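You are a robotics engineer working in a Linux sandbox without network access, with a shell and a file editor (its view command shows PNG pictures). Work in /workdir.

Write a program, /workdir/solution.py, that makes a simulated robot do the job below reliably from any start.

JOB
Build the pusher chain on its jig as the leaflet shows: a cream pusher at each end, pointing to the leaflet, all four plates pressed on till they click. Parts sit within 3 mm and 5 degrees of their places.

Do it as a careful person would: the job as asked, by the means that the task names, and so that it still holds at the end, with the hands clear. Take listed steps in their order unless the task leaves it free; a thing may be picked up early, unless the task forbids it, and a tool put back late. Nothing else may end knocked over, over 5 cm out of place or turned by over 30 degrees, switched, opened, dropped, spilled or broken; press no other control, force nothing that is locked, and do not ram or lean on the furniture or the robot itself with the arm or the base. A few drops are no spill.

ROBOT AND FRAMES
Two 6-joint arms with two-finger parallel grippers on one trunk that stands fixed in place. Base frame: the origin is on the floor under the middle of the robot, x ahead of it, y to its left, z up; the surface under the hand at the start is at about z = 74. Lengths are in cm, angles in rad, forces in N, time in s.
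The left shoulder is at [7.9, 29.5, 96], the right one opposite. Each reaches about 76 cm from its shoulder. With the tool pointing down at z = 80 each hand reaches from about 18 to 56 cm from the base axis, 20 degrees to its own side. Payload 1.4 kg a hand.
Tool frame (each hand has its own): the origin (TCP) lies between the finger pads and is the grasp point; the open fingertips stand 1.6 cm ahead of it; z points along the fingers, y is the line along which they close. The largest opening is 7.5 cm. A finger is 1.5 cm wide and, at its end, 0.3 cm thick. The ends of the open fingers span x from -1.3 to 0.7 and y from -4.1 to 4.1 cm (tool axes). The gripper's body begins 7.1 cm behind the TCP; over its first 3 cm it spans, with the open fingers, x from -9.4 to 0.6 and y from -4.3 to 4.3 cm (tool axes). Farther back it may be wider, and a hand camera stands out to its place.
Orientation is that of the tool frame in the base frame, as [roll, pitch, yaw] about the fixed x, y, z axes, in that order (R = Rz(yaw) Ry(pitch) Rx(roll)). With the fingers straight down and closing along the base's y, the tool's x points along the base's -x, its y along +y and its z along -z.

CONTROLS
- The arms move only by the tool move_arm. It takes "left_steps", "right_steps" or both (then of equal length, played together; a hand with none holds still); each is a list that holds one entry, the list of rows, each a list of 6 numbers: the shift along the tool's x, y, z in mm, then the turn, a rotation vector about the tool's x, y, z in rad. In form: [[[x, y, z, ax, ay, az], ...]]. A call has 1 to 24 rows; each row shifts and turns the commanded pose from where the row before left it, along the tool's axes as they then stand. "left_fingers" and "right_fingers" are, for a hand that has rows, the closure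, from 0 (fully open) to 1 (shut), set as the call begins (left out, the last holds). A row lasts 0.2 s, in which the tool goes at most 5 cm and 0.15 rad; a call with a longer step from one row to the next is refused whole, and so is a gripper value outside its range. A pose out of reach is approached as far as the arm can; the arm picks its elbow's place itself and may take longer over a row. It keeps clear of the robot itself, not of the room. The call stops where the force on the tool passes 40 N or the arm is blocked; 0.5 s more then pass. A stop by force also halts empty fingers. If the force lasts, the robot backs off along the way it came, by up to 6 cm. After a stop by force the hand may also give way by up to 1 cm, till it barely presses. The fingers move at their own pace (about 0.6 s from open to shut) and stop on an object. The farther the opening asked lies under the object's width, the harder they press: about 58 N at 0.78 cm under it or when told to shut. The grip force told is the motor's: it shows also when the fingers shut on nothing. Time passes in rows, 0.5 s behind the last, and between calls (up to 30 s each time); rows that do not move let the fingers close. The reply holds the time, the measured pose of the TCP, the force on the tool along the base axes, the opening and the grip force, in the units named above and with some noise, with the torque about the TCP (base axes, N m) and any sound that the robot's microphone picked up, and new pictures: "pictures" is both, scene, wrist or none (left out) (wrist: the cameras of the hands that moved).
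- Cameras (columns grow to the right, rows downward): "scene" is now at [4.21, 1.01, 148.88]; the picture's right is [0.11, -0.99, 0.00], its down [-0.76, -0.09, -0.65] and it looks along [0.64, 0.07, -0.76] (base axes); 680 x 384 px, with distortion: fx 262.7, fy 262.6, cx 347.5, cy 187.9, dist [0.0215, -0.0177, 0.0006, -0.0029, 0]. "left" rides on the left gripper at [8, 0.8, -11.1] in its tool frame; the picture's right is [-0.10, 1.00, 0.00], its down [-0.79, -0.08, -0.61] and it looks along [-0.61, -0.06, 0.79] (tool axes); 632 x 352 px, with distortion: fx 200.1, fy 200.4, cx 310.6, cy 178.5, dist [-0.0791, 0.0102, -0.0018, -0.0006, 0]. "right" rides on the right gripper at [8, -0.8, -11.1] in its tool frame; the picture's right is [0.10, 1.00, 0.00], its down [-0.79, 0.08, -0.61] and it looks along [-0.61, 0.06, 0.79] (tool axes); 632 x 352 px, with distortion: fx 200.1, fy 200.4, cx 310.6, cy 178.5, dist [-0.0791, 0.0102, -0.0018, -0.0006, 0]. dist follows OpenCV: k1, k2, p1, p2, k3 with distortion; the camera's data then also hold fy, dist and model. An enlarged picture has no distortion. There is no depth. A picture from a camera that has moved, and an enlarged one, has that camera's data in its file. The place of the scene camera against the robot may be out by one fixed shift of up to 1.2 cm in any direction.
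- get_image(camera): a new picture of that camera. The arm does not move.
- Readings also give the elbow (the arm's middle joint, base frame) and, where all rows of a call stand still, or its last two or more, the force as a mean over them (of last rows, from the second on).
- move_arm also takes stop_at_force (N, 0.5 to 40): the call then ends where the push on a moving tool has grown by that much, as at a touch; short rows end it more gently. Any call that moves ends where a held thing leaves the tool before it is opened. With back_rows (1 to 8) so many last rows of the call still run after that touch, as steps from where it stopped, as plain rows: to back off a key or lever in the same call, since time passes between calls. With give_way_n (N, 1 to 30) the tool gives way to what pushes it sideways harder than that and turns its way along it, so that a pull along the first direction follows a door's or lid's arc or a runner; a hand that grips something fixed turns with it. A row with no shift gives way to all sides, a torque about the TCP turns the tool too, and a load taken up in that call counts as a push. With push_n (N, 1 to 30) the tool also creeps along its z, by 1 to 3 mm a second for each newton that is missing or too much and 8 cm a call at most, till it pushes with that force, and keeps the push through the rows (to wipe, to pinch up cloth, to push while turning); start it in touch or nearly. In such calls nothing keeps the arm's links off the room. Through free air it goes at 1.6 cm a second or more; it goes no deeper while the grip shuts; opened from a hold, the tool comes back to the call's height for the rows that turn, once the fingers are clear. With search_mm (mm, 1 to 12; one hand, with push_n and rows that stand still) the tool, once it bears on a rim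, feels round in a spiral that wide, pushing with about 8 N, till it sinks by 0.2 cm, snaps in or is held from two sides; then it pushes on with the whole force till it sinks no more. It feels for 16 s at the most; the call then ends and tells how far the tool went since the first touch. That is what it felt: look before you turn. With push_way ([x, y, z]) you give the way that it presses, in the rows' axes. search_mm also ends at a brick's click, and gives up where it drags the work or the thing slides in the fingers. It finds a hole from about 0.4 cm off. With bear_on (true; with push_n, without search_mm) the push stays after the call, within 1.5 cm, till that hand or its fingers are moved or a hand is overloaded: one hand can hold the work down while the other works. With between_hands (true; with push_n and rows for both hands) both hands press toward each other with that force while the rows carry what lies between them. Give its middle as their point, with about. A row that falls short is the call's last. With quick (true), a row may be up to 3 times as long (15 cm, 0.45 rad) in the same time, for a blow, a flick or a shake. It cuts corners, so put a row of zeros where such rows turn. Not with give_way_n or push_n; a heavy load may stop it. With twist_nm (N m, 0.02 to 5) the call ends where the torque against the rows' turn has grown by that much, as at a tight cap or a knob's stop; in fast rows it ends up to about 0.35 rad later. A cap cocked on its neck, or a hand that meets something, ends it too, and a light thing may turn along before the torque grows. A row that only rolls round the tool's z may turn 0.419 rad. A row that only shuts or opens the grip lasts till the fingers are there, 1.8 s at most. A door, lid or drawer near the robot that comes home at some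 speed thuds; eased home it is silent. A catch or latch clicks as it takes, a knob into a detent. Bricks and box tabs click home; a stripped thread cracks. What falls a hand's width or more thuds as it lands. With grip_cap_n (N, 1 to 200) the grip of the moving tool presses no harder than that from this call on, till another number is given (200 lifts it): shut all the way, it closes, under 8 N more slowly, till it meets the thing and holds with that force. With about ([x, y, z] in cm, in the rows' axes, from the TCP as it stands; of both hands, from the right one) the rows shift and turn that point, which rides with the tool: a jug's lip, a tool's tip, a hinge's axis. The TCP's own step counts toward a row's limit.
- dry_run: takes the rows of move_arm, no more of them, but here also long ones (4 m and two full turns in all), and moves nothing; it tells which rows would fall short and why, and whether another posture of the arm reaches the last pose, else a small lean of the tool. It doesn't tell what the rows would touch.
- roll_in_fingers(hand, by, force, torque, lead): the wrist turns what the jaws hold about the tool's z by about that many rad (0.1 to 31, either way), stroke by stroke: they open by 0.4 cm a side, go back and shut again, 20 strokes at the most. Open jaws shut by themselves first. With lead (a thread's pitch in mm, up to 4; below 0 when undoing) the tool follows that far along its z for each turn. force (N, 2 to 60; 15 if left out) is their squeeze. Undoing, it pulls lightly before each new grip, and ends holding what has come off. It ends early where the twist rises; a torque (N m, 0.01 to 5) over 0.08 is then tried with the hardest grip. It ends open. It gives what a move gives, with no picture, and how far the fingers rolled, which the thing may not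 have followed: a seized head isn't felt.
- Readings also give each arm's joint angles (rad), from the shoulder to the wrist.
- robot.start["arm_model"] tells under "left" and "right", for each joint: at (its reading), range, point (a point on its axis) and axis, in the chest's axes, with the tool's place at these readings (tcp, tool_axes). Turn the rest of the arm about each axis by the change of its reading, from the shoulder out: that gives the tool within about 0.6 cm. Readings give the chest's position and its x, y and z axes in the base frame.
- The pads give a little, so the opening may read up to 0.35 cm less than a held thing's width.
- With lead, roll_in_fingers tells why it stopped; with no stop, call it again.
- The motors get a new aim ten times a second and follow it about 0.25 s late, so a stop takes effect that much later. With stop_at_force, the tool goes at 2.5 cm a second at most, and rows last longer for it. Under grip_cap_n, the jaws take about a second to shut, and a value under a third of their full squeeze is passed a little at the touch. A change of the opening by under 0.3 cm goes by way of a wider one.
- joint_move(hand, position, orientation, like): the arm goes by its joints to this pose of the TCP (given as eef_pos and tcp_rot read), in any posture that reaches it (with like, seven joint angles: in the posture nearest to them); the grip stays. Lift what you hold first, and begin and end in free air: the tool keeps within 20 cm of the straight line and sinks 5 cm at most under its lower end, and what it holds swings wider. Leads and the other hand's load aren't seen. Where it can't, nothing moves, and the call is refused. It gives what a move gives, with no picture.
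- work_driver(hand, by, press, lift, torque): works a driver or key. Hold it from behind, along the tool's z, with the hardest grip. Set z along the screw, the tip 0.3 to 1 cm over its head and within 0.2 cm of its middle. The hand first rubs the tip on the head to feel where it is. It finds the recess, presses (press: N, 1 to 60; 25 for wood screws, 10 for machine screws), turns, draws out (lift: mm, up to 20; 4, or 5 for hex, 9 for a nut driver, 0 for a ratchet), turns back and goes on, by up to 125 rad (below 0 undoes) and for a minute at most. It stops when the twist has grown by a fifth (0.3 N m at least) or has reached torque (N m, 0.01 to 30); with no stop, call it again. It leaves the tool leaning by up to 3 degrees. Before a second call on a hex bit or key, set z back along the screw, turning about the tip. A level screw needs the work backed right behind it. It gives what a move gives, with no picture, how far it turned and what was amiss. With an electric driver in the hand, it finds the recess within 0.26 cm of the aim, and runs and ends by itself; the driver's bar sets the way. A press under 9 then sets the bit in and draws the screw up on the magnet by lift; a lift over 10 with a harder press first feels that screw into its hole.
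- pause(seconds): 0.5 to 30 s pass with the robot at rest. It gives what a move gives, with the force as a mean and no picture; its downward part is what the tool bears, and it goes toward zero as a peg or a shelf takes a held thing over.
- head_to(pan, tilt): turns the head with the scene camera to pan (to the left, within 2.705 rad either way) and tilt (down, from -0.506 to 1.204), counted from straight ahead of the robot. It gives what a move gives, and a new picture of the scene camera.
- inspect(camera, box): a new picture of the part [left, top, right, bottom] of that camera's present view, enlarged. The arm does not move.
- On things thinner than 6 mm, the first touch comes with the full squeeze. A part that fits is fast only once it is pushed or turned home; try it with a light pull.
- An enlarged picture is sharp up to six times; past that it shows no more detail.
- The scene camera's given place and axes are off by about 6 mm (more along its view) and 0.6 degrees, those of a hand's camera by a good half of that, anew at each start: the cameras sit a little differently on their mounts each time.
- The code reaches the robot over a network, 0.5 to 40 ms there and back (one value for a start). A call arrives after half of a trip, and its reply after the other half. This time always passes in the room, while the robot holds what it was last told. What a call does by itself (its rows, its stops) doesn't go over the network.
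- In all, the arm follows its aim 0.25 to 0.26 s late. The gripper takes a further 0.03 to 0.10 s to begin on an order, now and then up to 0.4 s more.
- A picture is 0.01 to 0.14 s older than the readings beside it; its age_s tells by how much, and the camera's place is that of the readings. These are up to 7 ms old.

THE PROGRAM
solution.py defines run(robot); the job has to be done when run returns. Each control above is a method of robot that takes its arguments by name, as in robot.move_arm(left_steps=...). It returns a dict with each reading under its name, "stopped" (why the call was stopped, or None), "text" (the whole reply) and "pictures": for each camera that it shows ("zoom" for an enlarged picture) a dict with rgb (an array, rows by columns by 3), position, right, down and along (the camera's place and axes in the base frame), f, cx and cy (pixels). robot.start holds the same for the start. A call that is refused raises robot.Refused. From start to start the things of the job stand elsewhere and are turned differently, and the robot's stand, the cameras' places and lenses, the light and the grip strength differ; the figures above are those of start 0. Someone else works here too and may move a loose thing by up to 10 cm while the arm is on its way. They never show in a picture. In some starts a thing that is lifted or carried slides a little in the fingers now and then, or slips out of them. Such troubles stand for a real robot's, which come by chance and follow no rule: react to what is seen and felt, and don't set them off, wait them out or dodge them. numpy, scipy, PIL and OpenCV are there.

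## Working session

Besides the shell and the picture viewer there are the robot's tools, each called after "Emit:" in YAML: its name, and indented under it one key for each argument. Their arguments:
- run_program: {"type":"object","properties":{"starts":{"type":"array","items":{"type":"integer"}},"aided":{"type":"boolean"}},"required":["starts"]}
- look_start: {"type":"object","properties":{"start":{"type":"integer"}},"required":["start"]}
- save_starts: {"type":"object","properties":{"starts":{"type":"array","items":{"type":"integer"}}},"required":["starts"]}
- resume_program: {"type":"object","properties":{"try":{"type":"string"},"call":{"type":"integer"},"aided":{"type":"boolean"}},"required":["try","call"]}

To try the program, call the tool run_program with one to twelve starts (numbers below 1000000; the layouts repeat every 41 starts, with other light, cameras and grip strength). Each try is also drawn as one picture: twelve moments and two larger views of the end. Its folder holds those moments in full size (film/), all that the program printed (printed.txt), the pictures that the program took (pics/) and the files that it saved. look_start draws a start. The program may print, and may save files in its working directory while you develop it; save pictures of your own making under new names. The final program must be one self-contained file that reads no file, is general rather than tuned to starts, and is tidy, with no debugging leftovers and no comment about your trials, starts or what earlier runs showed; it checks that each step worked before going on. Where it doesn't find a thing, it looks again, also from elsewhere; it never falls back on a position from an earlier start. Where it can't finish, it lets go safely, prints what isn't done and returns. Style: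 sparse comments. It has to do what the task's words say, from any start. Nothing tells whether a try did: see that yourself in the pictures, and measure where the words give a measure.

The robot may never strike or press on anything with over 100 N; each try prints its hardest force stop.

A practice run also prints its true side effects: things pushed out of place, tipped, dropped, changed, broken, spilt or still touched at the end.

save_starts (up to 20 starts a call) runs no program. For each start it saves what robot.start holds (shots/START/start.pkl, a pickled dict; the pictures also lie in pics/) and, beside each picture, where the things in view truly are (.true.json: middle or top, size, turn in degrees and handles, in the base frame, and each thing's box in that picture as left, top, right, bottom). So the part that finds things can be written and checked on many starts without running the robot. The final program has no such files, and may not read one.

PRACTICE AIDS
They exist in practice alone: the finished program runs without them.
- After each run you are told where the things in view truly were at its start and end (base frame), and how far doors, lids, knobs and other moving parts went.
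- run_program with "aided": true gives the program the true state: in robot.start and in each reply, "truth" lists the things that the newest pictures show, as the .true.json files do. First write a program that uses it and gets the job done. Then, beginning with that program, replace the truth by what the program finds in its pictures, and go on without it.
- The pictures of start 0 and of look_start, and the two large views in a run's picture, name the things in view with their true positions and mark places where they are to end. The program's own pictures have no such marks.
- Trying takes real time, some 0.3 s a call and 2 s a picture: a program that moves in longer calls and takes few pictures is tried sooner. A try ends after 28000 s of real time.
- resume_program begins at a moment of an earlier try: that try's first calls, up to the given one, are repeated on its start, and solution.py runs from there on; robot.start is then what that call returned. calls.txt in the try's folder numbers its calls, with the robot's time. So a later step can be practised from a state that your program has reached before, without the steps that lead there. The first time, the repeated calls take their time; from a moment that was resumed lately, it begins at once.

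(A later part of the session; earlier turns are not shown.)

```bash
cd /workdir; cat src/m_work.py
```

```text
# ---------------------------------------------------------------- picking and placing

class Grip:
    """A part in a hand; H is its pose in the tool's frame."""

    SLACK = np.diag(np.square([0.25, 0.05, 0.2, 2 * DEG, 5 * DEG, 2 * DEG]))

    def __init__(self, move):
        self.arm, self.part, self.width, self.H = move.arm, move.part, move.grasp.width, inv(move.grasp.G)
        self.origin = move.start @ self.H
        self.slack = self.SLACK * (np.diag([1, 1, 1, 1, 1, 9]) if self.width < 1 else 1)

    @property
    def X(self):
        return self.arm.T @ self.H

    def tool_for(self, X):
        return X @ inv(self.H)

    @twice
    def check(self):
        self.measure(self.arm.look(apply(self.X, MIDDLE[self.part.kind]), 7))

    def measure(self, view):
        """Finds how the part sits in the fingers, where it may have slid."""
        arm, part = self.arm, self.part
        if not self.width - 0.5 < arm.gap < self.width + 0.3:
            raise Setback(f"the {part.kind} is not rightly between the fingers")
        found, R = Fit(self.X), np.kron(np.eye(2), arm.T[:3, :3])
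        for slack in (self.slack, self.slack * 8):
            if found.score < 0.7:
                again = best_fit(3, 0.7, part.shape, self.X, [view], R @ slack @ R.T, pivot=arm.T[:3, 3], rounds=3)
                found = again if again.score > found.score + 0.05 else found
        log(f"in hand {found.score:.2f} share {found.share:.2f} gap {arm.gap} d {twist_between(self.H, inv(arm.T) @ found.X, np.zeros(3)) * [10, 10, 10, 57, 57, 57]}", view, [(part.shape, found.X)])  #DBG
        if found.score < 0.5:
            raise Setback(f"the {part.kind} does not sit in the fingers as it should")
        self.H = inv(arm.T) @ found.X

    def carry(self, X, terrain):
        self.arm.travel(self.tool_for(X), terrain, apply(self.H, surface_points(self.part.kind)))

    def lower(self, X):
        self.arm.glide(self.tool_for(raised(X, 0.5)), 0.5)
        self.arm.servo(0.15, 0.2)
        self.arm.glide(self.tool_for(raised(X, -0.3)), 0.3, 1)

    def let_go(self, X):
        arm = self.arm
        arm.fingers(self.width + SLACK)
        arm.grip, self.part.X, self.part.cov = None, X, spread(0.25, 0.2, 3, 3)
        arm.glide(shifted(self.tool_for(X), backward(arm.goal) * 3.5), 0.7, 1)


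def approach(bench, move, seats):
    """Brings a hand over a part, and plans anew from what the hand's camera sees of it and its neighbours."""
    wanted, seen = move.goal, []
    while move.cost < np.inf:
        bench.park(but=move.arm)
        move.arm.travel(shifted(move.start, backward(move.start) * 4.5), bench.terrain(), opening=move.grasp.span + SLACK)
        if move.part in seen:
            return move
        seen.append(move.part)
        bench.confirm(move.arm, move.part)
        for other in bench.neighbours(move.part):
            bench.locate(move.arm, other)
        move = best_move(bench, wanted, seats)
    bench.blame(wanted, f"no hand can get at one {wanted.kind}")


def pick(bench, move):
    arm, part, back = move.arm, move.part, backward(move.start)
    arm.servo(0.15, 0.4)
    arm.glide(shifted(move.start, back * 1.8))
    arm.servo(0.1, 0.3)
    bench.confirm(arm, part)
    T = move.start
    arm.glide(shifted(T, back * 0.7), 0.5)
    arm.servo(0.08, 0.2)
    touches = bench.terrain(part).depth(T, finger_points(move.grasp.span + SLACK), -0.1) > -0.05
    arm.glide(raised(T, -0.2) if touches else T, 0.4)
    arm.servo(0.08, None if touches else 0.08, tries=4)
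    arm.grip = grip = Grip(move)
    arm.fingers(0)
    log(f"shut gap {arm.gap} for {grip.width} touches {touches} miss {twist_between(T, arm.T) * [10, 10, 10, 57, 57, 57]} F {arm.force}")  #DBG
    arm.glide(shifted(T, back * 2.5), 0.6, 1)
    grip.check()
    return grip


def set_down(bench, grip, X):
    grip.carry(raised(X, 2.0), bench.terrain(grip.part))
    grip.arm.servo(0.2, 0.4)
    grip.check()
    grip.lower(X)
    grip.let_go(X)


def site_shape(bench):
    shape = Shape(0.15)
    shape.add(FIXTURE, np.eye(4))
    for part in bench.parts:
        if part.seat:
            shape.add(part.shape, part.seat.pose(), thin=3)
    return shape


def sight_jig(bench, view, jig, seat, slack, part, X):
    """The jig's pose as this arm sees it near the seat, with the part at X in the way."""
    pivot, shape = apply(jig, (seat.x, 0, FLOOR + 1)), site_shape(bench)
    others = [(part.shape, X), *things(p for p in bench.loose() if p is not part)]
    found = best_fit(3, 0.65, shape, jig, [view], slack, others, pivot)
    log(f"jig {found.score:.2f} n {found.count} d {twist_between(jig, found.X, pivot) * [10, 10, 10, 57, 57, 57]}", view, [(shape, found.X)], others)  #DBG
    if found.score < 0.35:
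        raise Setback("the hand's camera does not make out the jig")
    return found.X


@twice
def sight_both(bench, grip, seat, jig, slack):
    view = grip.arm.look(apply(jig, (seat.x, 0, seat.entry)), 10)
    grip.measure(view)
    return sight_jig(bench, view, jig, seat, slack, grip.part, grip.X)


def line_up(bench, grip, seat, turn, jig, bias):
    """Holds the part just over its seat, and returns the jig's pose as the arm sees it there."""
    arm = grip.arm
    for height, slack in ((2.2, spread(0.25, 0.25, 0.3, 0.4)), (0.6, spread(0.08, 0.08, 0.15, 0.2))):
        arm.glide(grip.tool_for(jig @ seat.pose(seat.entry + height, turn)), 0.6)
        arm.servo(0.15, 0.2)
        jig = sight_both(bench, grip, seat, jig, slack)
    arm.glide(grip.tool_for(shifted(jig, bias) @ seat.pose(seat.entry + 0.17, turn)), 0.3)
    for _ in range(3):
        arm.servo(0.15, 0.12)
        arm.trim(grip.H[:3, 3], 0.016 if seat.kind == PIN else 0.028)
        if grip.X[2, 3] - TABLE < seat.entry + 0.5:
            break
    return jig


def slide_down(grip, seat, turn, jig, bias):
    """Pushes an inner link down its pins; tells whether it has got past their shoulders."""
    def lower(push, pace):
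        grip.arm.glide(grip.tool_for(shifted(jig, bias) @ seat.pose(seat.z - push, turn)), pace, 1)
        state(grip, jig, seat, turn, f"push {push}")  #DBG
        return seat.misfit(jig, grip.X)

    for push in (0.1, 0.6, 1.3):
        aside, proud = lower(push, 0.4)
        if aside > 0.35 or proud < 0.3:
            break
    if push > 0.1 and proud < 0.8:
        lower(0.1, 0.6)
    return aside < 0.35 and proud < 0.8


def insert(bench, grip, seat, X):
    """Lets the part go into its seat; returns the jig's pose as the arm sees it."""
    arm, jig, turn = grip.arm, bench.jig, 0 if (inv(bench.jig) @ X)[0, 0] > 0 else np.pi
    grip.carry(jig @ seat.pose(seat.entry + 2.2, turn), bench.terrain(grip.part))
    bias = np.zeros(3)
    for _ in range(5):
        jig = line_up(bench, grip, seat, turn, jig, bias)
        state(grip, jig, seat, turn, "over")  #DBG
        if seat.kind == INNER:
            ready = slide_down(grip, seat, turn, jig, bias)
            bias[:2] = (bias - 0.6 * (grip.X - jig @ seat.pose())[:3, 3])[:2].clip(-0.12, 0.12)
        else:
            ready = seat.misfit(jig, grip.X)[0] < 0.1 or arm.snaps
        if ready:
            grip.let_go(jig @ seat.pose(seat.release, turn))
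            return jig
    raise Setback(f"the {seat.kind} does not go into its place")


@twice
def examine(bench, arm, part, seat, jig):
    """Finds a part that has been let go at its seat; returns how well it matches, and the jig's pose as the arm sees it."""
    view = arm.look(apply(jig, (seat.x, 0, seat.entry)), 9)
    jig = sight_jig(bench, view, jig, seat, spread(0.1, 0.1, 0.15, 0.2), part, part.X)
    others, slack = [(site_shape(bench), raised(jig, -0.15))], spread(0.15, 0.2, {PIN: 4, INNER: 0.7}.get(part.kind, 2), 2)
    found = best_fit(3, 0.75, part.shape, part.X, [view], slack, others, part.middle, rounds=3)
    D = inv(jig @ seat.pose()) @ found.X  #DBG
    log(f"examine {found.score:.2f} {D[:3, 3] * 10} rot {rotvec(D[:3, :3] @ rz(0 if D[0, 0] > 0 else np.pi)) / DEG}", view, [(part.shape, found.X)], others)  #DBG
    if found.score < 0.35:
        raise Setback(f"the {part.kind} is not where it was let go")
    part.X = found.X
    return found.score, jig


def pressing_pose(bench, arm, part, seat):
    """The shut fingertips' pose on top of a plate, in the jig's frame."""
    top, terrain = BAR_TOP if part.kind == PUSHER else PLATE, bench.terrain(part)
    ways = list(itertools.product(np.arange(4) * 90 * DEG, PITCHES))
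    local = seat.pose(seat.release) @ np.array([hold((0, 0, top), closing, pitch, top) for closing, pitch in ways])
    poses = bench.jig @ local
    cost = reach_cost(arm, poses) + [(pitch / 0.5) ** 2 for _, pitch in ways]
    cost[(terrain.depth(poses, BULK, 1.0) > -0.7) | (terrain.depth(poses, finger_points(0.0), 0.2) > -0.1)] = np.inf
    if cost.min() == np.inf:
        raise Setback(f"the fingertips cannot get at the {part.kind}")
    log(f"press {np.array(ways[np.argmin(cost)]) / DEG}")  #DBG
    return local[np.argmin(cost)]


def press(bench, arm, part, seat, jig):
    """Presses a plate with the shut fingertips, ever harder, until it has clicked."""
    local = pressing_pose(bench, arm, part, seat)
    arm.travel(raised(jig @ local, 2.5), bench.terrain(), opening=0)
    arm.servo(0.2, 0.3)
    score, jig = examine(bench, arm, part, seat, jig)
    if score > 0.7 and not seat.takes(jig, part.X):
        return
    T = jig @ local
    arm.glide(raised(T, 0.4), 0.5)
    arm.servo(0.08, 0.15)
    arm.glide(raised(T, -0.4), 0.3, 1)
    lead = arm.lead
    for force in range(4, 25, 4):
        if T[2, 3] - arm.T[2, 3] > 0.6 + 0.02 * force:
            break
        arm.bear_down(4)
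        log(f"   force {force} off {jig[:3, :3].T @ (arm.T[:3, 3] - T[:3, 3]) * 10} F {arm.force} snaps {arm.snaps}")  #DBG
        if arm.snaps and force >= 8:
            break
    arm.lead = lead
    arm.glide(raised(T, 0.5), 0.3)
    arm.glide(raised(T, 3.5), 1.0, 1)
    if not arm.snaps:
        bench.blame(part, f"the {part.kind} has not clicked")


def seat_part(bench, arm, part, seat, X):
    """Puts a part in its seat, unless it lies there already, and makes sure that it is home."""
    home, arm.snaps = False, 0
    try:
        jig = insert(bench, arm.grip, seat, X) if arm.grip else bench.jig
        if part.kind in (PIN, INNER):
            jig = examine(bench, arm, part, seat, jig)[1]
            home = seat.takes(jig, part.X)
        elif not arm.snaps:
            press(bench, arm, part, seat, jig)
    finally:
        if home or (arm.snaps and part.kind in (PLAIN, PUSHER)):
            part.seat, part.X = seat, bench.jig @ seat.pose()
        else:
            log("NOT SEATED")  #DBG
            part.failures += 1
```

```bash
cd /workdir; cat src/n_job.py src/l_plan.py
```

```text
# ---------------------------------------------------------------- the job

MOST_STEPS, MOST_SETBACKS, MOST_SEARCHES = 70, 14, 2


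def open_seats(bench, stage):
    return [seat for seat in stage if not any(p.seat is seat for p in bench.parts)]


def choose(bench, seats):
    """The next move and the seats that it leads to. Whatever lies on or behind the jig goes first."""
    kind = seats[0].kind
    strays = [p for p in bench.loose() if astray(bench, p)]
    if len(strays) == 1 and strays[0].kind == kind:
        options = [(strays, seats)]
    else:
        options = [([p for p in strays if p.failures < 4], ())]
    for parts, goal in options + [([p for p in bench.loose() if p.kind == kind], seats)]:
        move = min((best_move(bench, p, goal) for p in parts), key=lambda m: m.cost, default=None)
        if move and move.cost < np.inf:
            return move, goal
    if bench.lacks(kind) and bench.searches < MOST_SEARCHES:
        bench.search(kind)
        if not bench.lacks(kind):
            return choose(bench, seats)
    raise Setback(f"no {kind} is to be found within reach")


def step(bench, seats):
    move = approach(bench, *choose(bench, seats))
    part = move.part
    log(f"== {part.kind} {part.X[:2, 3]} {move.arm.side} w{move.grasp.width}/{move.grasp.span} pitch {np.arccos(min(1, -move.start[2, 2])) / DEG:.0f} to {move.seat.x if move.seat else move.X[:3, 3]} cost {move.cost:.1f}")  #DBG
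    for seat in seats:
        if seat.kind == part.kind and seat.takes(bench.jig, part.X) and part.failures < 2:
            return seat_part(bench, move.arm, part, seat, part.X)
    grip = pick(bench, move)
    if move.seat:
        seat_part(bench, move.arm, part, move.seat, move.X)
    else:
        set_down(bench, grip, move.X)


def free_hands(bench):
    """Puts back whatever a hand still holds, and lifts the hands off the work."""
    for arm in bench.arms:
        grip, arm.grip = arm.grip, None
        if grip:
            bench.mishaps.append(Part(grip.part.kind, grip.origin, None))
            if arm.gap > 0.15 and not grip.part.seat:
                with contextlib.suppress(Setback):
                    grip.carry(raised(grip.origin, 2.0), bench.terrain(grip.part))
                    grip.lower(grip.origin)
            arm.fingers(arm.gap + SLACK + 0.3)
        if not arm.parked:
            with contextlib.suppress(Setback):
                arm.glide(raised(arm.goal, 4), 0.8)


def build(bench):
    setbacks, surveyed = 0, None
    for _ in range(MOST_STEPS):
        stage = next((s for s in STAGES if open_seats(bench, s)), None)
        if stage is None or setbacks > MOST_SETBACKS:
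            return
        try:
            if surveyed is not stage:
                free_hands(bench)
                bench.prepare()
                bench.survey()
                surveyed = stage
            step(bench, open_seats(bench, stage))
        except Setback as setback:
            print("Setback:", setback)
            setbacks, surveyed = setbacks + 1, None


def run(robot):
    bench = Bench(robot)
    try:
        build(bench)
    finally:
        for _ in range(3):
            with contextlib.suppress(Setback):
                free_hands(bench)
                bench.park()
    missing = [f"{seat.kind} {stage.index(seat) + 1}" for stage in STAGES for seat in open_seats(bench, stage)]
    print("Not done: " + ", ".join(missing) if missing else "The chain is built, and all four plates have clicked.")


# ---------------------------------------------------------------- planning a transfer

DETOUR = 1.5
LINK = np.array([(-HALF, 0, 0), (HALF, 0, 0)])


class Move:
    """An arm takes a part by a grasp and sets it down at the pose X, a seat or a free spot, for the sake of the part goal."""

    def __init__(self, part, cost=np.inf, arm=None, grasp=None, X=None, seat=None):
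        self.part, self.cost, self.arm, self.grasp, self.X, self.seat = part, cost, arm, grasp, X, seat
        self.goal = part

    @property
    def start(self):
        return self.part.X @ self.grasp.start


def behind(x, y):
    return (x > BASE[0] - 2) & (x < BASE[1] + 2) & (y > BASE[3])


def free_spots(bench, kind, terrain, count):
    """Level places for a part on the table or the rack, with the cost of lying near the table's edge."""
    n = 8000
    poses = np.tile(bench.jig, (n, 1, 1))
    poses[:, :3, :3] = Rotation.from_rotvec(np.outer(RNG.integers(24, size=n) * 15 * DEG, UP)).as_matrix()
    poses[:, :2, 3] += np.c_[RNG.uniform(-24, 6, n), RNG.normal(0, 25, n)]
    points = surface_points(kind)[::2] @ poses[:, :3, :3].swapaxes(1, 2) + poses[:, None, :3, 3]
    high, low = terrain.under(points, 1.0).max(1), terrain.under(points, -0.5).min(1)
    poses[:, 2, 3] = low
    level = (high - low < 0.03) & (low < TABLE + 0.7) & (bench.table.under(points, -2.0).min(1) > 0)
    chosen = np.flatnonzero(level & ~behind(*apply(inv(bench.jig), points).T[:2]).any(0))[:count]
    return poses[chosen], 0.6 * (1 - bench.table.under(points[chosen], -5.0).min(1))


def covered(part, terrain):
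    points = apply(part.X, surface_points(part.kind))
    return (terrain.under(points, -0.1) > points[:, 2] + 0.5).mean()


def plan(bench, part, seats):
    """The cheapest next move of a part toward one of the seats; with no seats, to any free spot."""
    grasps, terrain = grasps_of(part.kind), bench.terrain(part)
    G, width, risk, start, span = (np.array([getattr(g, name) for g in grasps]) for name in ("G", "width", "risk", "start", "span"))
    doubt = 20 * max(covered(part, terrain) - 0.05, 0) + part.failures
    whims = np.random.default_rng(part.failures).random((2, len(G))) * min(part.failures, 3)
    take, give, best = {}, {}, Move(part)
    for arm, whim in zip(bench.arms, whims):
        take[arm] = risk + grasp_costs(arm, part.X @ start, span, terrain) + doubt + whim
        give[arm] = np.full(len(G), np.inf)
        for seat in seats:
            for turn in seat.turns:
                X = bench.jig @ seat.pose(seat.release, turn)
                cost = grasp_costs(arm, X @ G, width, terrain) + risk
                give[arm] = np.minimum(give[arm], cost)
                g = np.argmin(take[arm] + cost)
                if take[arm][g] + cost[g] < best.cost:
                    best = Move(part, take[arm][g] + cost[g], arm, grasps[g], X, seat)
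    least = min(t.min() for t in take.values())
    if best.cost <= least + DETOUR or least == np.inf:
        return best
    spots, edge = free_spots(bench, part.kind, terrain, 400)
    edge += 0.01 * np.linalg.norm(spots[:, :2, 3] - (part.X[:2, 3] + bench.jig[:2, 3]) / 2, axis=1)

    def leg(costs, at, exact):
        """For each spot, the least cost over arms and grasps, and which arm and grasp have it."""
        table = np.full((len(at), len(bench.arms), len(G)), np.inf)
        for a, arm in enumerate(bench.arms):
            some = np.argsort(costs[arm])[:min(np.isfinite(costs[arm]).sum(), 60)]
            table[:, a, some] = costs[arm][some] + (
                grasp_costs(arm, at[0] @ G[some], width[some], terrain) if exact else reach_cost(arm, at[:, None] @ G[some]))
        table = table.reshape(len(at), -1)
        return table.min(1), table.argmin(1)

    def both(at, exact):
        first, which = leg(take, at, exact)
        second = leg({arm: give[arm] + risk for arm in give}, at, exact)[0].clip(max=30) if seats else 0
        return first + second + DETOUR, which

    bound = both(spots, False)[0] + edge if len(spots) else []
    for i in np.argsort(bound)[:40]:
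        if bound[i] >= best.cost:
            break
        cost, which = both(spots[i:i + 1], True)
        a, g = divmod(which[0], len(G))
        if cost[0] + edge[i] < best.cost:
            best = Move(part, cost[0] + edge[i], bench.arms[a], grasps[g], spots[i])
    return best


def best_move(bench, part, seats):
    """The part's own next move, or that of a neighbour which is better taken out of its way first."""
    best = plan(bench, part, seats)
    for other in bench.neighbours(part) if best.cost > 2 * DETOUR else ():
        without = copy.copy(bench)
        without.parts = [p for p in bench.parts if p is not other]
        then = plan(without, part, seats).cost + 1
        if then + DETOUR < best.cost:
            move = plan(bench, other, ())
            move.cost, move.goal = move.cost + then, part
            best = min(best, move, key=lambda m: m.cost)
    return best


class Seat:
    """A place in the chain, in the jig's frame. A part coming down may first touch at entry and is let go at release."""

    def __init__(self, kind, x, z, entry, release):
        self.kind, self.x, self.z, self.entry, self.release = kind, x, z, entry, release
        self.turns = (0,) if kind == PUSHER else (0, np.pi)

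    def pose(self, z=None, turn=0):
        return pose([self.x, 0, self.z if z is None else z], rz(turn))

    def misfit(self, jig, X):
        """How far a part at X lies beside this seat, and how far its highest edge lies above it."""
        D = inv(jig @ self.pose()) @ X
        ends = [apply(D @ pose(R=rz(turn)), LINK) - LINK for turn in self.turns]
        aside = min(np.linalg.norm(miss[:, :2], axis=1).max() for miss in ends)
        return aside, apply(D, lift_to(stadium(HALF, RADIUS, 2), 0))[:, 2].max()

    def takes(self, jig, X):
        """Whether a part at X is in this seat, or for a plate, on its pins and ready to be pressed."""
        aside, proud = self.misfit(jig, X)
        most = {PIN: (0.2, 0.2), INNER: (0.4, 0.55)}.get(self.kind, (0.4, 0.9))
        return aside < most[0] and -0.5 < proud < most[1]


PIN_SEATS = [Seat(PIN, x, FLOOR, FRAME, FLOOR) for x in POCKETS]
INNER_SEATS = [Seat(INNER, x + PITCH, FLOOR + PLATE, FLOOR + PIN_TOP, FLOOR + PLATE) for x in POCKETS]
PLAIN_SEATS = [Seat(PLAIN, x, FLOOR + SHOULDER, FLOOR + PIN_TOP, FLOOR + 2.42) for x in POCKETS[1:3]]
PUSHER_SEATS = [Seat(PUSHER, x, FLOOR + SHOULDER, FLOOR + PIN_TOP, FLOOR + 2.42) for x in POCKETS[::3]]
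STAGES = PIN_SEATS, INNER_SEATS, PLAIN_SEATS, PUSHER_SEATS


def astray(bench, part):
    """Whether a part lies on the jig, or behind it, where the growing chain would bar the hand."""
    x, y, _ = apply(inv(bench.jig) @ part.X, surface_points(part.kind)).T
    return (((x > BASE[0] - 0.5) & (x < BASE[1] + 0.5) & (y > BASE[2] + 0.5)) | behind(x, y)).any()
```

```bash
cd /workdir; cat src/j_scene.py src/k_bench.py
```

```text
# ---------------------------------------------------------------- the bench as the scene camera sees it

SWEEP_HEIGHT = TABLE + 0.5
LEAST_SCORE = {PUSHER: 0.6, INNER: 0.4, PIN: 0.48, PLAIN: 0.58}
MIDRIFF = [(x, y, PLATE) for x in np.linspace(-1.1, 1.1, 12) for y in np.linspace(-0.5, 0.5, 5)]
FACES = {PIN: np.array(MIDRIFF), PLAIN: np.array(MIDRIFF), INNER: np.add(MIDRIFF, (0, 0, INNER_TOP - PLATE)),
         PUSHER: np.array([(x, y, BAR_TOP) for x in (-0.25, 0.25) for y in (1, 1.4, 3, 3.7, 4.4, 5.1, 5.8)])}


class Part:
    def __init__(self, kind, X, cov, score=0.0):
        self.kind, self.shape, self.X, self.cov, self.score = kind, SHAPES[kind], X, cov, score
        self.seat, self.twin, self.failures = None, None, 0

    @property
    def middle(self):
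        return apply(self.X, MIDDLE[self.kind])

    def overlaps(self, other):
        """Whether the two would fill much the same room."""
        points = apply(inv(other.X) @ self.X, surface_points(self.kind))
        above = np.clip(points[:, 2], 0.05, 0.25)
        return (other.shape.gap(np.c_[points[:, :2], above]) < 0.45).mean() > 0.55


def things(parts):
    return [(p.shape, p.X) for p in parts]


def rough_jig(view):
    box, cell = (15, 85, -50, 50), 0.4
    stances = [pose(R=rz(yaw * DEG)) for yaw in range(-120, -59, 3)]
    guesses = sweep(view, direction_maps(view, box, TABLE, cell), box, TABLE, cell, FIXTURE, stances, 3)
    return max((fit(FIXTURE, X, [view], spread(0.8, 0.8, 0.8, 2)) for _, X in guesses), key=lambda f: f.score)


def table_maps(view, jig):
    """Where the table top is, and the heights of the table with the leaflet that leans on it."""
    step = 5
    x, y = np.meshgrid(*(CORNER[i] + np.arange(0, CELLS[i], step) * CELL for i in (0, 1)), indexing="ij")
    points = np.stack([x, y, np.full(x.shape, TABLE)], -1)
    colour = view.sample(view.project(points.reshape(-1, 3)).reshape(*x.shape, 2))
    hue = colour / (colour.sum(2, keepdims=True) + 1)
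    across, behind, _ = np.moveaxis(apply(inv(jig), points), -1, 0)
    usual = np.median(hue[(np.abs(across) > 24) & (np.abs(across) < 40) & (np.abs(behind + 7) < 10)], axis=0)
    foreign = np.linalg.norm(hue - usual, axis=2) > 0.55 * np.linalg.norm(usual - 1 / 3)
    foreign &= ~((np.abs(across - 1.8) < 20) & (behind > RACK[2] - 1) & (behind < 8.5))
    large = cv2.morphologyEx(foreign.astype(np.uint8), cv2.MORPH_OPEN, np.ones((9, 15)))
    run = (large * (behind > 4) * (np.abs(across) < 48)).cumsum(0) * step * CELL
    heights = cv2.dilate(TABLE + np.where(run > 0, 2.5 + 1.9 * run, 0).clip(max=28), np.ones((1, 5)))
    return (np.kron(a, np.ones((step, step))) for a in (1.0 - large, heights))


def rest(kind, X, eye, terrain):
    """Slides a pose along the line of sight until the part lies on the terrain."""
    ray = (eye - X[:3, 3]) / (eye[2] - X[2, 3])
    heights = np.arange(-0.7, 5, 0.1)
    poses = np.array([shifted(X, ray * h) for h in heights])
    return poses[np.argmax(terrain.depth(poses, surface_points(kind), -0.2) < 0.05)]


def face_share(view, kind, X, others=()):
    """How much of a part's top face has one even colour of the right kind."""
    points = apply(X, FACES[kind])
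    points = points[view.shows(points, [(SHAPES[kind], raised(X, -0.1)), *others])]
    if len(points) < len(FACES[kind]) / 5:
        return 0.7
    colour = view.sample(view.project(points)[None])[0]
    light = colour.sum(1) + 1
    hue = colour / light[:, None]
    right = hue[:, 2] > np.maximum(hue[:, 0] + 0.09, hue[:, 1] + 0.07) if kind == INNER else np.linalg.norm(hue - 1 / 3, axis=1) < 0.085
    return (right & (np.abs(np.log(light / np.median(light))) < 0.25)).mean()


def likeness(view, kind, found, others, lenience):
    """A fit's score, less for a wrong face and for long edges that match without the ends."""
    face = face_share(view, kind, found.X, others) + lenience * (0.35 if kind == PLAIN else 1)
    return found.score * min(face, 1) * min(found.ends + 0.6, 1)


def mirrored(X, eye):
    """The other lean of a plate that looks the same from the eye."""
    top = apply(X, (0, 0, PLATE))
    ray = unit(eye - top)
    R = (np.eye(3) - 2 * np.outer(ray, ray)) @ X[:3, :3] * (1, 1, -1)
    return pose(top - R[:, 2] * PLATE, R)


def hanging(kind, X, terrain):
    """The gap under the higher half of a leaning part."""
    points = apply(X, surface_points(kind))
    upper = points[(points - apply(X, MIDDLE[kind]))[:, :2] @ X[:2, 2] <= 0]
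    return max((upper[:, 2] - terrain.under(upper, 0.3)).min(), 0)


def candidates(view, maps, box, kind, terrain, table, others):
    """Places in the box where a part of this kind fits the picture."""
    eye, flat, tried = view.X[:3, 3], kind in (PLAIN, PUSHER), 0
    for worth, X in sweep(view, maps, box, SWEEP_HEIGHT, 0.2, SHAPES[kind], stances_of(kind), 60):
        if worth < 0.27 or tried > 6 or not table[tuple(Terrain.cells(X[:3, 3]))] or face_share(view, kind, X) < 0.45:
            continue
        tried += 1
        found = fit(SHAPES[kind], rest(kind, X, eye, terrain), [view], spread(0.25, 0.3, 7 if flat else 1.5, 4), others)
        if found.share > 0.5 and unit(eye - found.X[:3, 3]) @ found.X[:3, 2] > 0.25:
            score = likeness(view, kind, found, others, 0.3) * min(found.share + 0.2, 1)
            part = Part(kind, rest(kind, found.X, eye, terrain), spread(0.6, 0.4, 7 if flat else 2, 4), score)
            part.dbg = found.score, found.ends, face_share(view, kind, found.X, others), found.share  #DBG
            if kind == PLAIN and tilt_of(mirrored(found.X, eye)) < 65 * DEG:
                part.twin = rest(kind, mirrored(found.X, eye), eye, terrain)
            yield part


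def recognise(tiles, terrain, table, jig, known, mishaps):
    """Adds the best matches in the (view, box) tiles to the known parts; those that led to mishaps rank lower."""
    parts, terrain = list(known), Terrain(terrain.heights, things(p for p in known if p.seat))
    maps = [direction_maps(view, box, SWEEP_HEIGHT, 0.2) for view, box in tiles]
    for kind, count in COUNT.items():
        if sum(p.kind == kind for p in parts) == count:
            continue
        others = [(FIXTURE, jig)] + things(p for p in parts if p.kind == PUSHER and kind in (INNER, PIN))
        found = [p for (view, box), m in zip(tiles, maps) for p in candidates(view, m, box, kind, terrain, table, others)]
        for part in found:
            part.failures = sum(m.kind == kind and part.overlaps(m) for m in mishaps)
            part.score *= 0.9 ** part.failures
        hidden = sum(p.kind == INNER and p.seat is not None for p in known) == COUNT[INNER]
        for part in sorted(found, key=lambda p: -p.score):
            room = not any(part.overlaps(p) for p in parts if not (hidden and p.kind == PIN))
            if room and part.score > LEAST_SCORE[kind] and sum(p.kind == kind for p in parts) < count:
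                parts.append(part)
        print("  ", kind, np.round([p.score for p in parts if p.kind == kind], 2), "next", round(max([p.score for p in found if not any(p.overlaps(q) for q in parts)], default=0), 2), end="")  #DBG
    print()  #DBG
    for part in parts:
        if part.twin is not None and part not in known:
            under = Terrain(terrain.heights, things(p for p in parts if p is not part))
            if hanging(PLAIN, part.X, under) > hanging(PLAIN, part.twin, under) + 0.2:
                part.X, part.twin = part.twin, part.X
    return parts


# ---------------------------------------------------------------- what is known of the bench

SEEN_TILT = 0.56 * DEG


class Bench:
    """The jig, the table and the parts. The jig is the anchor: both arms are calibrated against it."""

    def __init__(self, robot):
        self.robot, self.parts, self.mishaps, self.rise, self.searches = robot, [], [], 0.0, 0
        self.arms = [Arm(robot, side) for side in SIDES]
        self.jig, self.ground, self.uncalibrated = None, Terrain(np.full(CELLS, TABLE)), list(self.arms)

    def prepare(self):
        """Finds the jig and calibrates the arms, as far as that has not been done."""
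        if self.jig is None:
            self.find_jig()
        if self.uncalibrated:
            self.survey()
        while self.uncalibrated:
            self.calibrate(self.uncalibrated[0])
            self.uncalibrated.pop(0)

    def blame(self, part, why):
        self.mishaps.append(copy.copy(part))
        raise Setback(why)

    def terrain(self, without=None):
        return Terrain(self.ground.heights, things(p for p in self.parts if p is not without))

    def others(self, without=None):
        return [(FIXTURE, self.jig)] + things(p for p in self.parts if p is not without)

    def loose(self):
        return [p for p in self.parts if not p.seat]

    def neighbours(self, part):
        return [p for p in self.loose() if p is not part and np.linalg.norm(p.middle - part.middle) < 7.5]

    def lacks(self, kind):
        return sum(p.kind == kind for p in self.parts) < COUNT[kind]

    def park(self, but=None):
        for arm in self.arms:
            if arm is not but and not arm.parked:
                s = -SIDES[arm.side]
                arm.travel(pose([13.5, 50 * s, 96], tool(70 * DEG * s, -15 * DEG)), self.terrain())
                arm.parked = True

    def scene(self, box=None):
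        """The scene camera's whole view, or its view of a box on the table."""
        if box is None:
            picture = self.robot.get_image(camera="scene")["pictures"]["scene"]
        else:
            uv = self.whole.project([(x, y, TABLE + 1) for x in box[:2] for y in box[2:]]).clip(0, self.whole.size)
            picture = self.robot.inspect(camera="scene", box=[int(v) for v in (*uv.min(0), *uv.max(0))])["pictures"]["zoom"]
        view = View(picture)
        view.X = raised(view.X, self.rise)
        return view

    def find_jig(self):
        self.park()
        for pan, tilt in ((0, 1.05), (0, 0.9), (0.3, 1.0), (-0.3, 1.0)):
            self.whole = View(self.robot.head_to(pan=pan, tilt=tilt)["pictures"]["scene"])
            rough = rough_jig(self.whole)
            x, y = rough.X[:2, 3]
            found = best_fit(3, 0.7, FIXTURE, rough.X, [self.scene((x - 21, x + 9, y - 23, y + 19))], spread(0.4, 0.6, 0.6, 0.6))
            if found.score > 0.5:
                self.jig, self.rise = pose([*found.X[:2, 3], TABLE], rz(yaw_of(found.X))), TABLE - found.X[2, 3]
                self.whole.X = raised(self.whole.X, self.rise)
                table, heights = table_maps(self.whole, self.jig)
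                self.table, self.ground = Terrain(table), Terrain(heights, [(FIXTURE, self.jig)])
                self.ground.stamp(TRUNK, np.eye(4))
                return
        raise Setback("the jig is nowhere to be seen")

    def survey(self):
        """Finds all loose parts anew with the scene camera."""
        self.park()
        x, y = self.jig[:2, 3]
        boxes = [(x + a, x + b, y + c, y + d) for a, b in ((-27, -4), (-11, 12)) for c, d in ((-30, 2), (-6, 26))]
        boxes += [(x + a, x + b, y + c, y + d) for a, b in ((-27, 2), (-5, 26)) for c, d in ((-61, -23), (19, 57))]
        boxes += [(x + 5, x + 26, y - 30, y + 26)]
        tiles = [(self.scene(box), box) for box in boxes]
        seated = [p for p in self.parts if p.seat]
        self.parts = recognise(tiles, self.ground, self.table.heights, self.jig, seated, self.mishaps)
        for part in self.parts[len(seated):]:
            part.cov = part.cov + spread(0.012 * distance(part.X, self.jig), 0, 0, 0)
        report_parts(self)  #DBG

    def search(self, kind):
        """Looks over the table with the hands' cameras until no part of this kind is missing."""
        self.searches += 1
        places = [self.jig[:3, 3] + (x, y, 0) for x in (-20, -6, 8, 22) for y in range(-48, 49, 16)]
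        for place in sorted(places, key=lambda p: np.linalg.norm(p - self.jig[:3, 3] + (8, 0, 0))):
            arm = self.arms[int(place[1] < 0)]
            stations = self.stations(arm, place[None], 1)
            if len(stations) and self.lacks(kind):
                self.park(but=arm)
                arm.travel(stations[0], self.terrain(), opening=OPEN)
                tile = arm.look(place, 20), (place[0] - 10, place[0] + 10, place[1] - 11, place[1] + 11)
                self.parts = recognise([tile], self.ground, self.table.heights, self.jig, self.parts, self.mishaps)

    def stations(self, arm, targets, count):
        """Poses from which the hand's camera sees the targets, each as unlike the others as can be."""
        terrain, s, poses = self.terrain(), -SIDES[arm.side], []
        for target in targets[RNG.integers(len(targets), size=1500)]:
            R = tool(s * RNG.uniform(-110, 110) * DEG, RNG.uniform(-30, 20) * DEG, RNG.uniform(-10, 10) * DEG)
            sight = R @ arm.cal.mount[:3, 2] + RNG.uniform(-0.25, 0.25, 3)
            height = RNG.uniform(10, 15) + (R @ arm.cal.mount[:3, 3])[2]
            poses.append(pose(target + sight * height / min(sight[2], -0.5) - R @ arm.cal.mount[:3, 3], R))
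        poses = np.array(poses)
        poses = poses[(reach_cost(arm, poses) < 0.6) & (poses[:, 0, 3] > 27) & (terrain.depth(poses, np.r_[BULK, finger_points(OPEN)], 3.0) < -4)]
        if not len(poses):
            return poses
        q = arm.cal.rough_joints(poses) * (2, 2, 2, 2, 2, 1)
        chosen = [np.argmin(np.linalg.norm(q - q.mean(0), axis=1))]
        while len(chosen) < count:
            chosen.append(np.argmax(np.linalg.norm(q[:, None] - q[chosen], axis=2).min(1)))
        return poses[chosen]

    def calibrate(self, arm):
        self.park(but=arm)
        terrain, s = self.terrain(), -SIDES[arm.side]
        for opening, y in ((2.2, 32), (OPEN, 32), (2.2, 40)):
            arm.travel(pose([self.jig[0, 3] - 15, y * s, 90], tool(0)), terrain, opening=opening)
            view = arm.look(apply(arm.T, (0, 0, -0.5)), 4 + opening / 2.5)
            view.X, view.blockers = arm.cal.lens(), []
            arm.cal.learn(own_fingers(round(arm.gap, 2)), np.eye(4), view, arm.cal.lens, UP * TIP, spread(0.02, 0.04, 0.6, 0.6), 0.55)
        seen, learnt = moved(self.jig, np.r_[0, 0, 0, 0, SEEN_TILT, 0]), 0
        for station in self.stations(arm, apply(self.jig, [(-8 * s, -3, 1), (0, -3, 1)]), 14):
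            try:
                arm.travel(station, terrain)
            except Setback:
                continue
            learnt += arm.cal.learn(FIXTURE, seen, arm.look(), arm.camera, seen[:3, 3], VIEW_NOISE, 0.4, things(self.parts))
            arm.goal = arm.T
            if learnt == 8:
                break
        if learnt < 4:
            raise Setback(f"the {arm.side} hand's camera does not make out the jig")

    def locate(self, arm, part):
        """Refines a loose part's pose with the hand's camera, and tells whether it is there."""
        view = arm.look(part.middle, 7 if part.kind == PUSHER or part.cov[0, 0] > 0.1 else 5.5)
        others = [(shape, raised(X, -0.25)) for shape, X in self.others(part)]
        fits = [best_fit(3, 0.75, part.shape, X, [view], part.cov, others, part.middle, rounds=3)
                for X in (part.X, part.twin) if X is not None]
        found = max(fits, key=lambda f: f.score * min(f.share + 0.5, 1))
        log(f"locate {part.kind} {np.array([f.score for f in fits])} ends {found.ends:.2f} face {face_share(view, part.kind, found.X, others):.2f} share {found.share:.2f} tilt {tilt_of(found.X) / DEG:.1f} z {found.X[2, 3]:.2f} d {twist_between(part.X, found.X) * [10, 10, 10, 57, 57, 57]}", view, [(part.shape, found.X)])  #DBG
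        if likeness(view, part.kind, found, others, 0.8) < LEAST_SCORE[part.kind] or found.share < 0.25:
            return False
        part.cov = np.linalg.inv(np.linalg.inv(part.cov) + found.info / 25) + spread(0.13, 0.13, 0.5, 0.5)
        part.X, part.twin = found.X, None
        return True

    def confirm(self, arm, part):
        if not (self.locate(arm, part) or self.locate(arm, part)):
            self.blame(part, f"one {part.kind} is not where it was seen")
```

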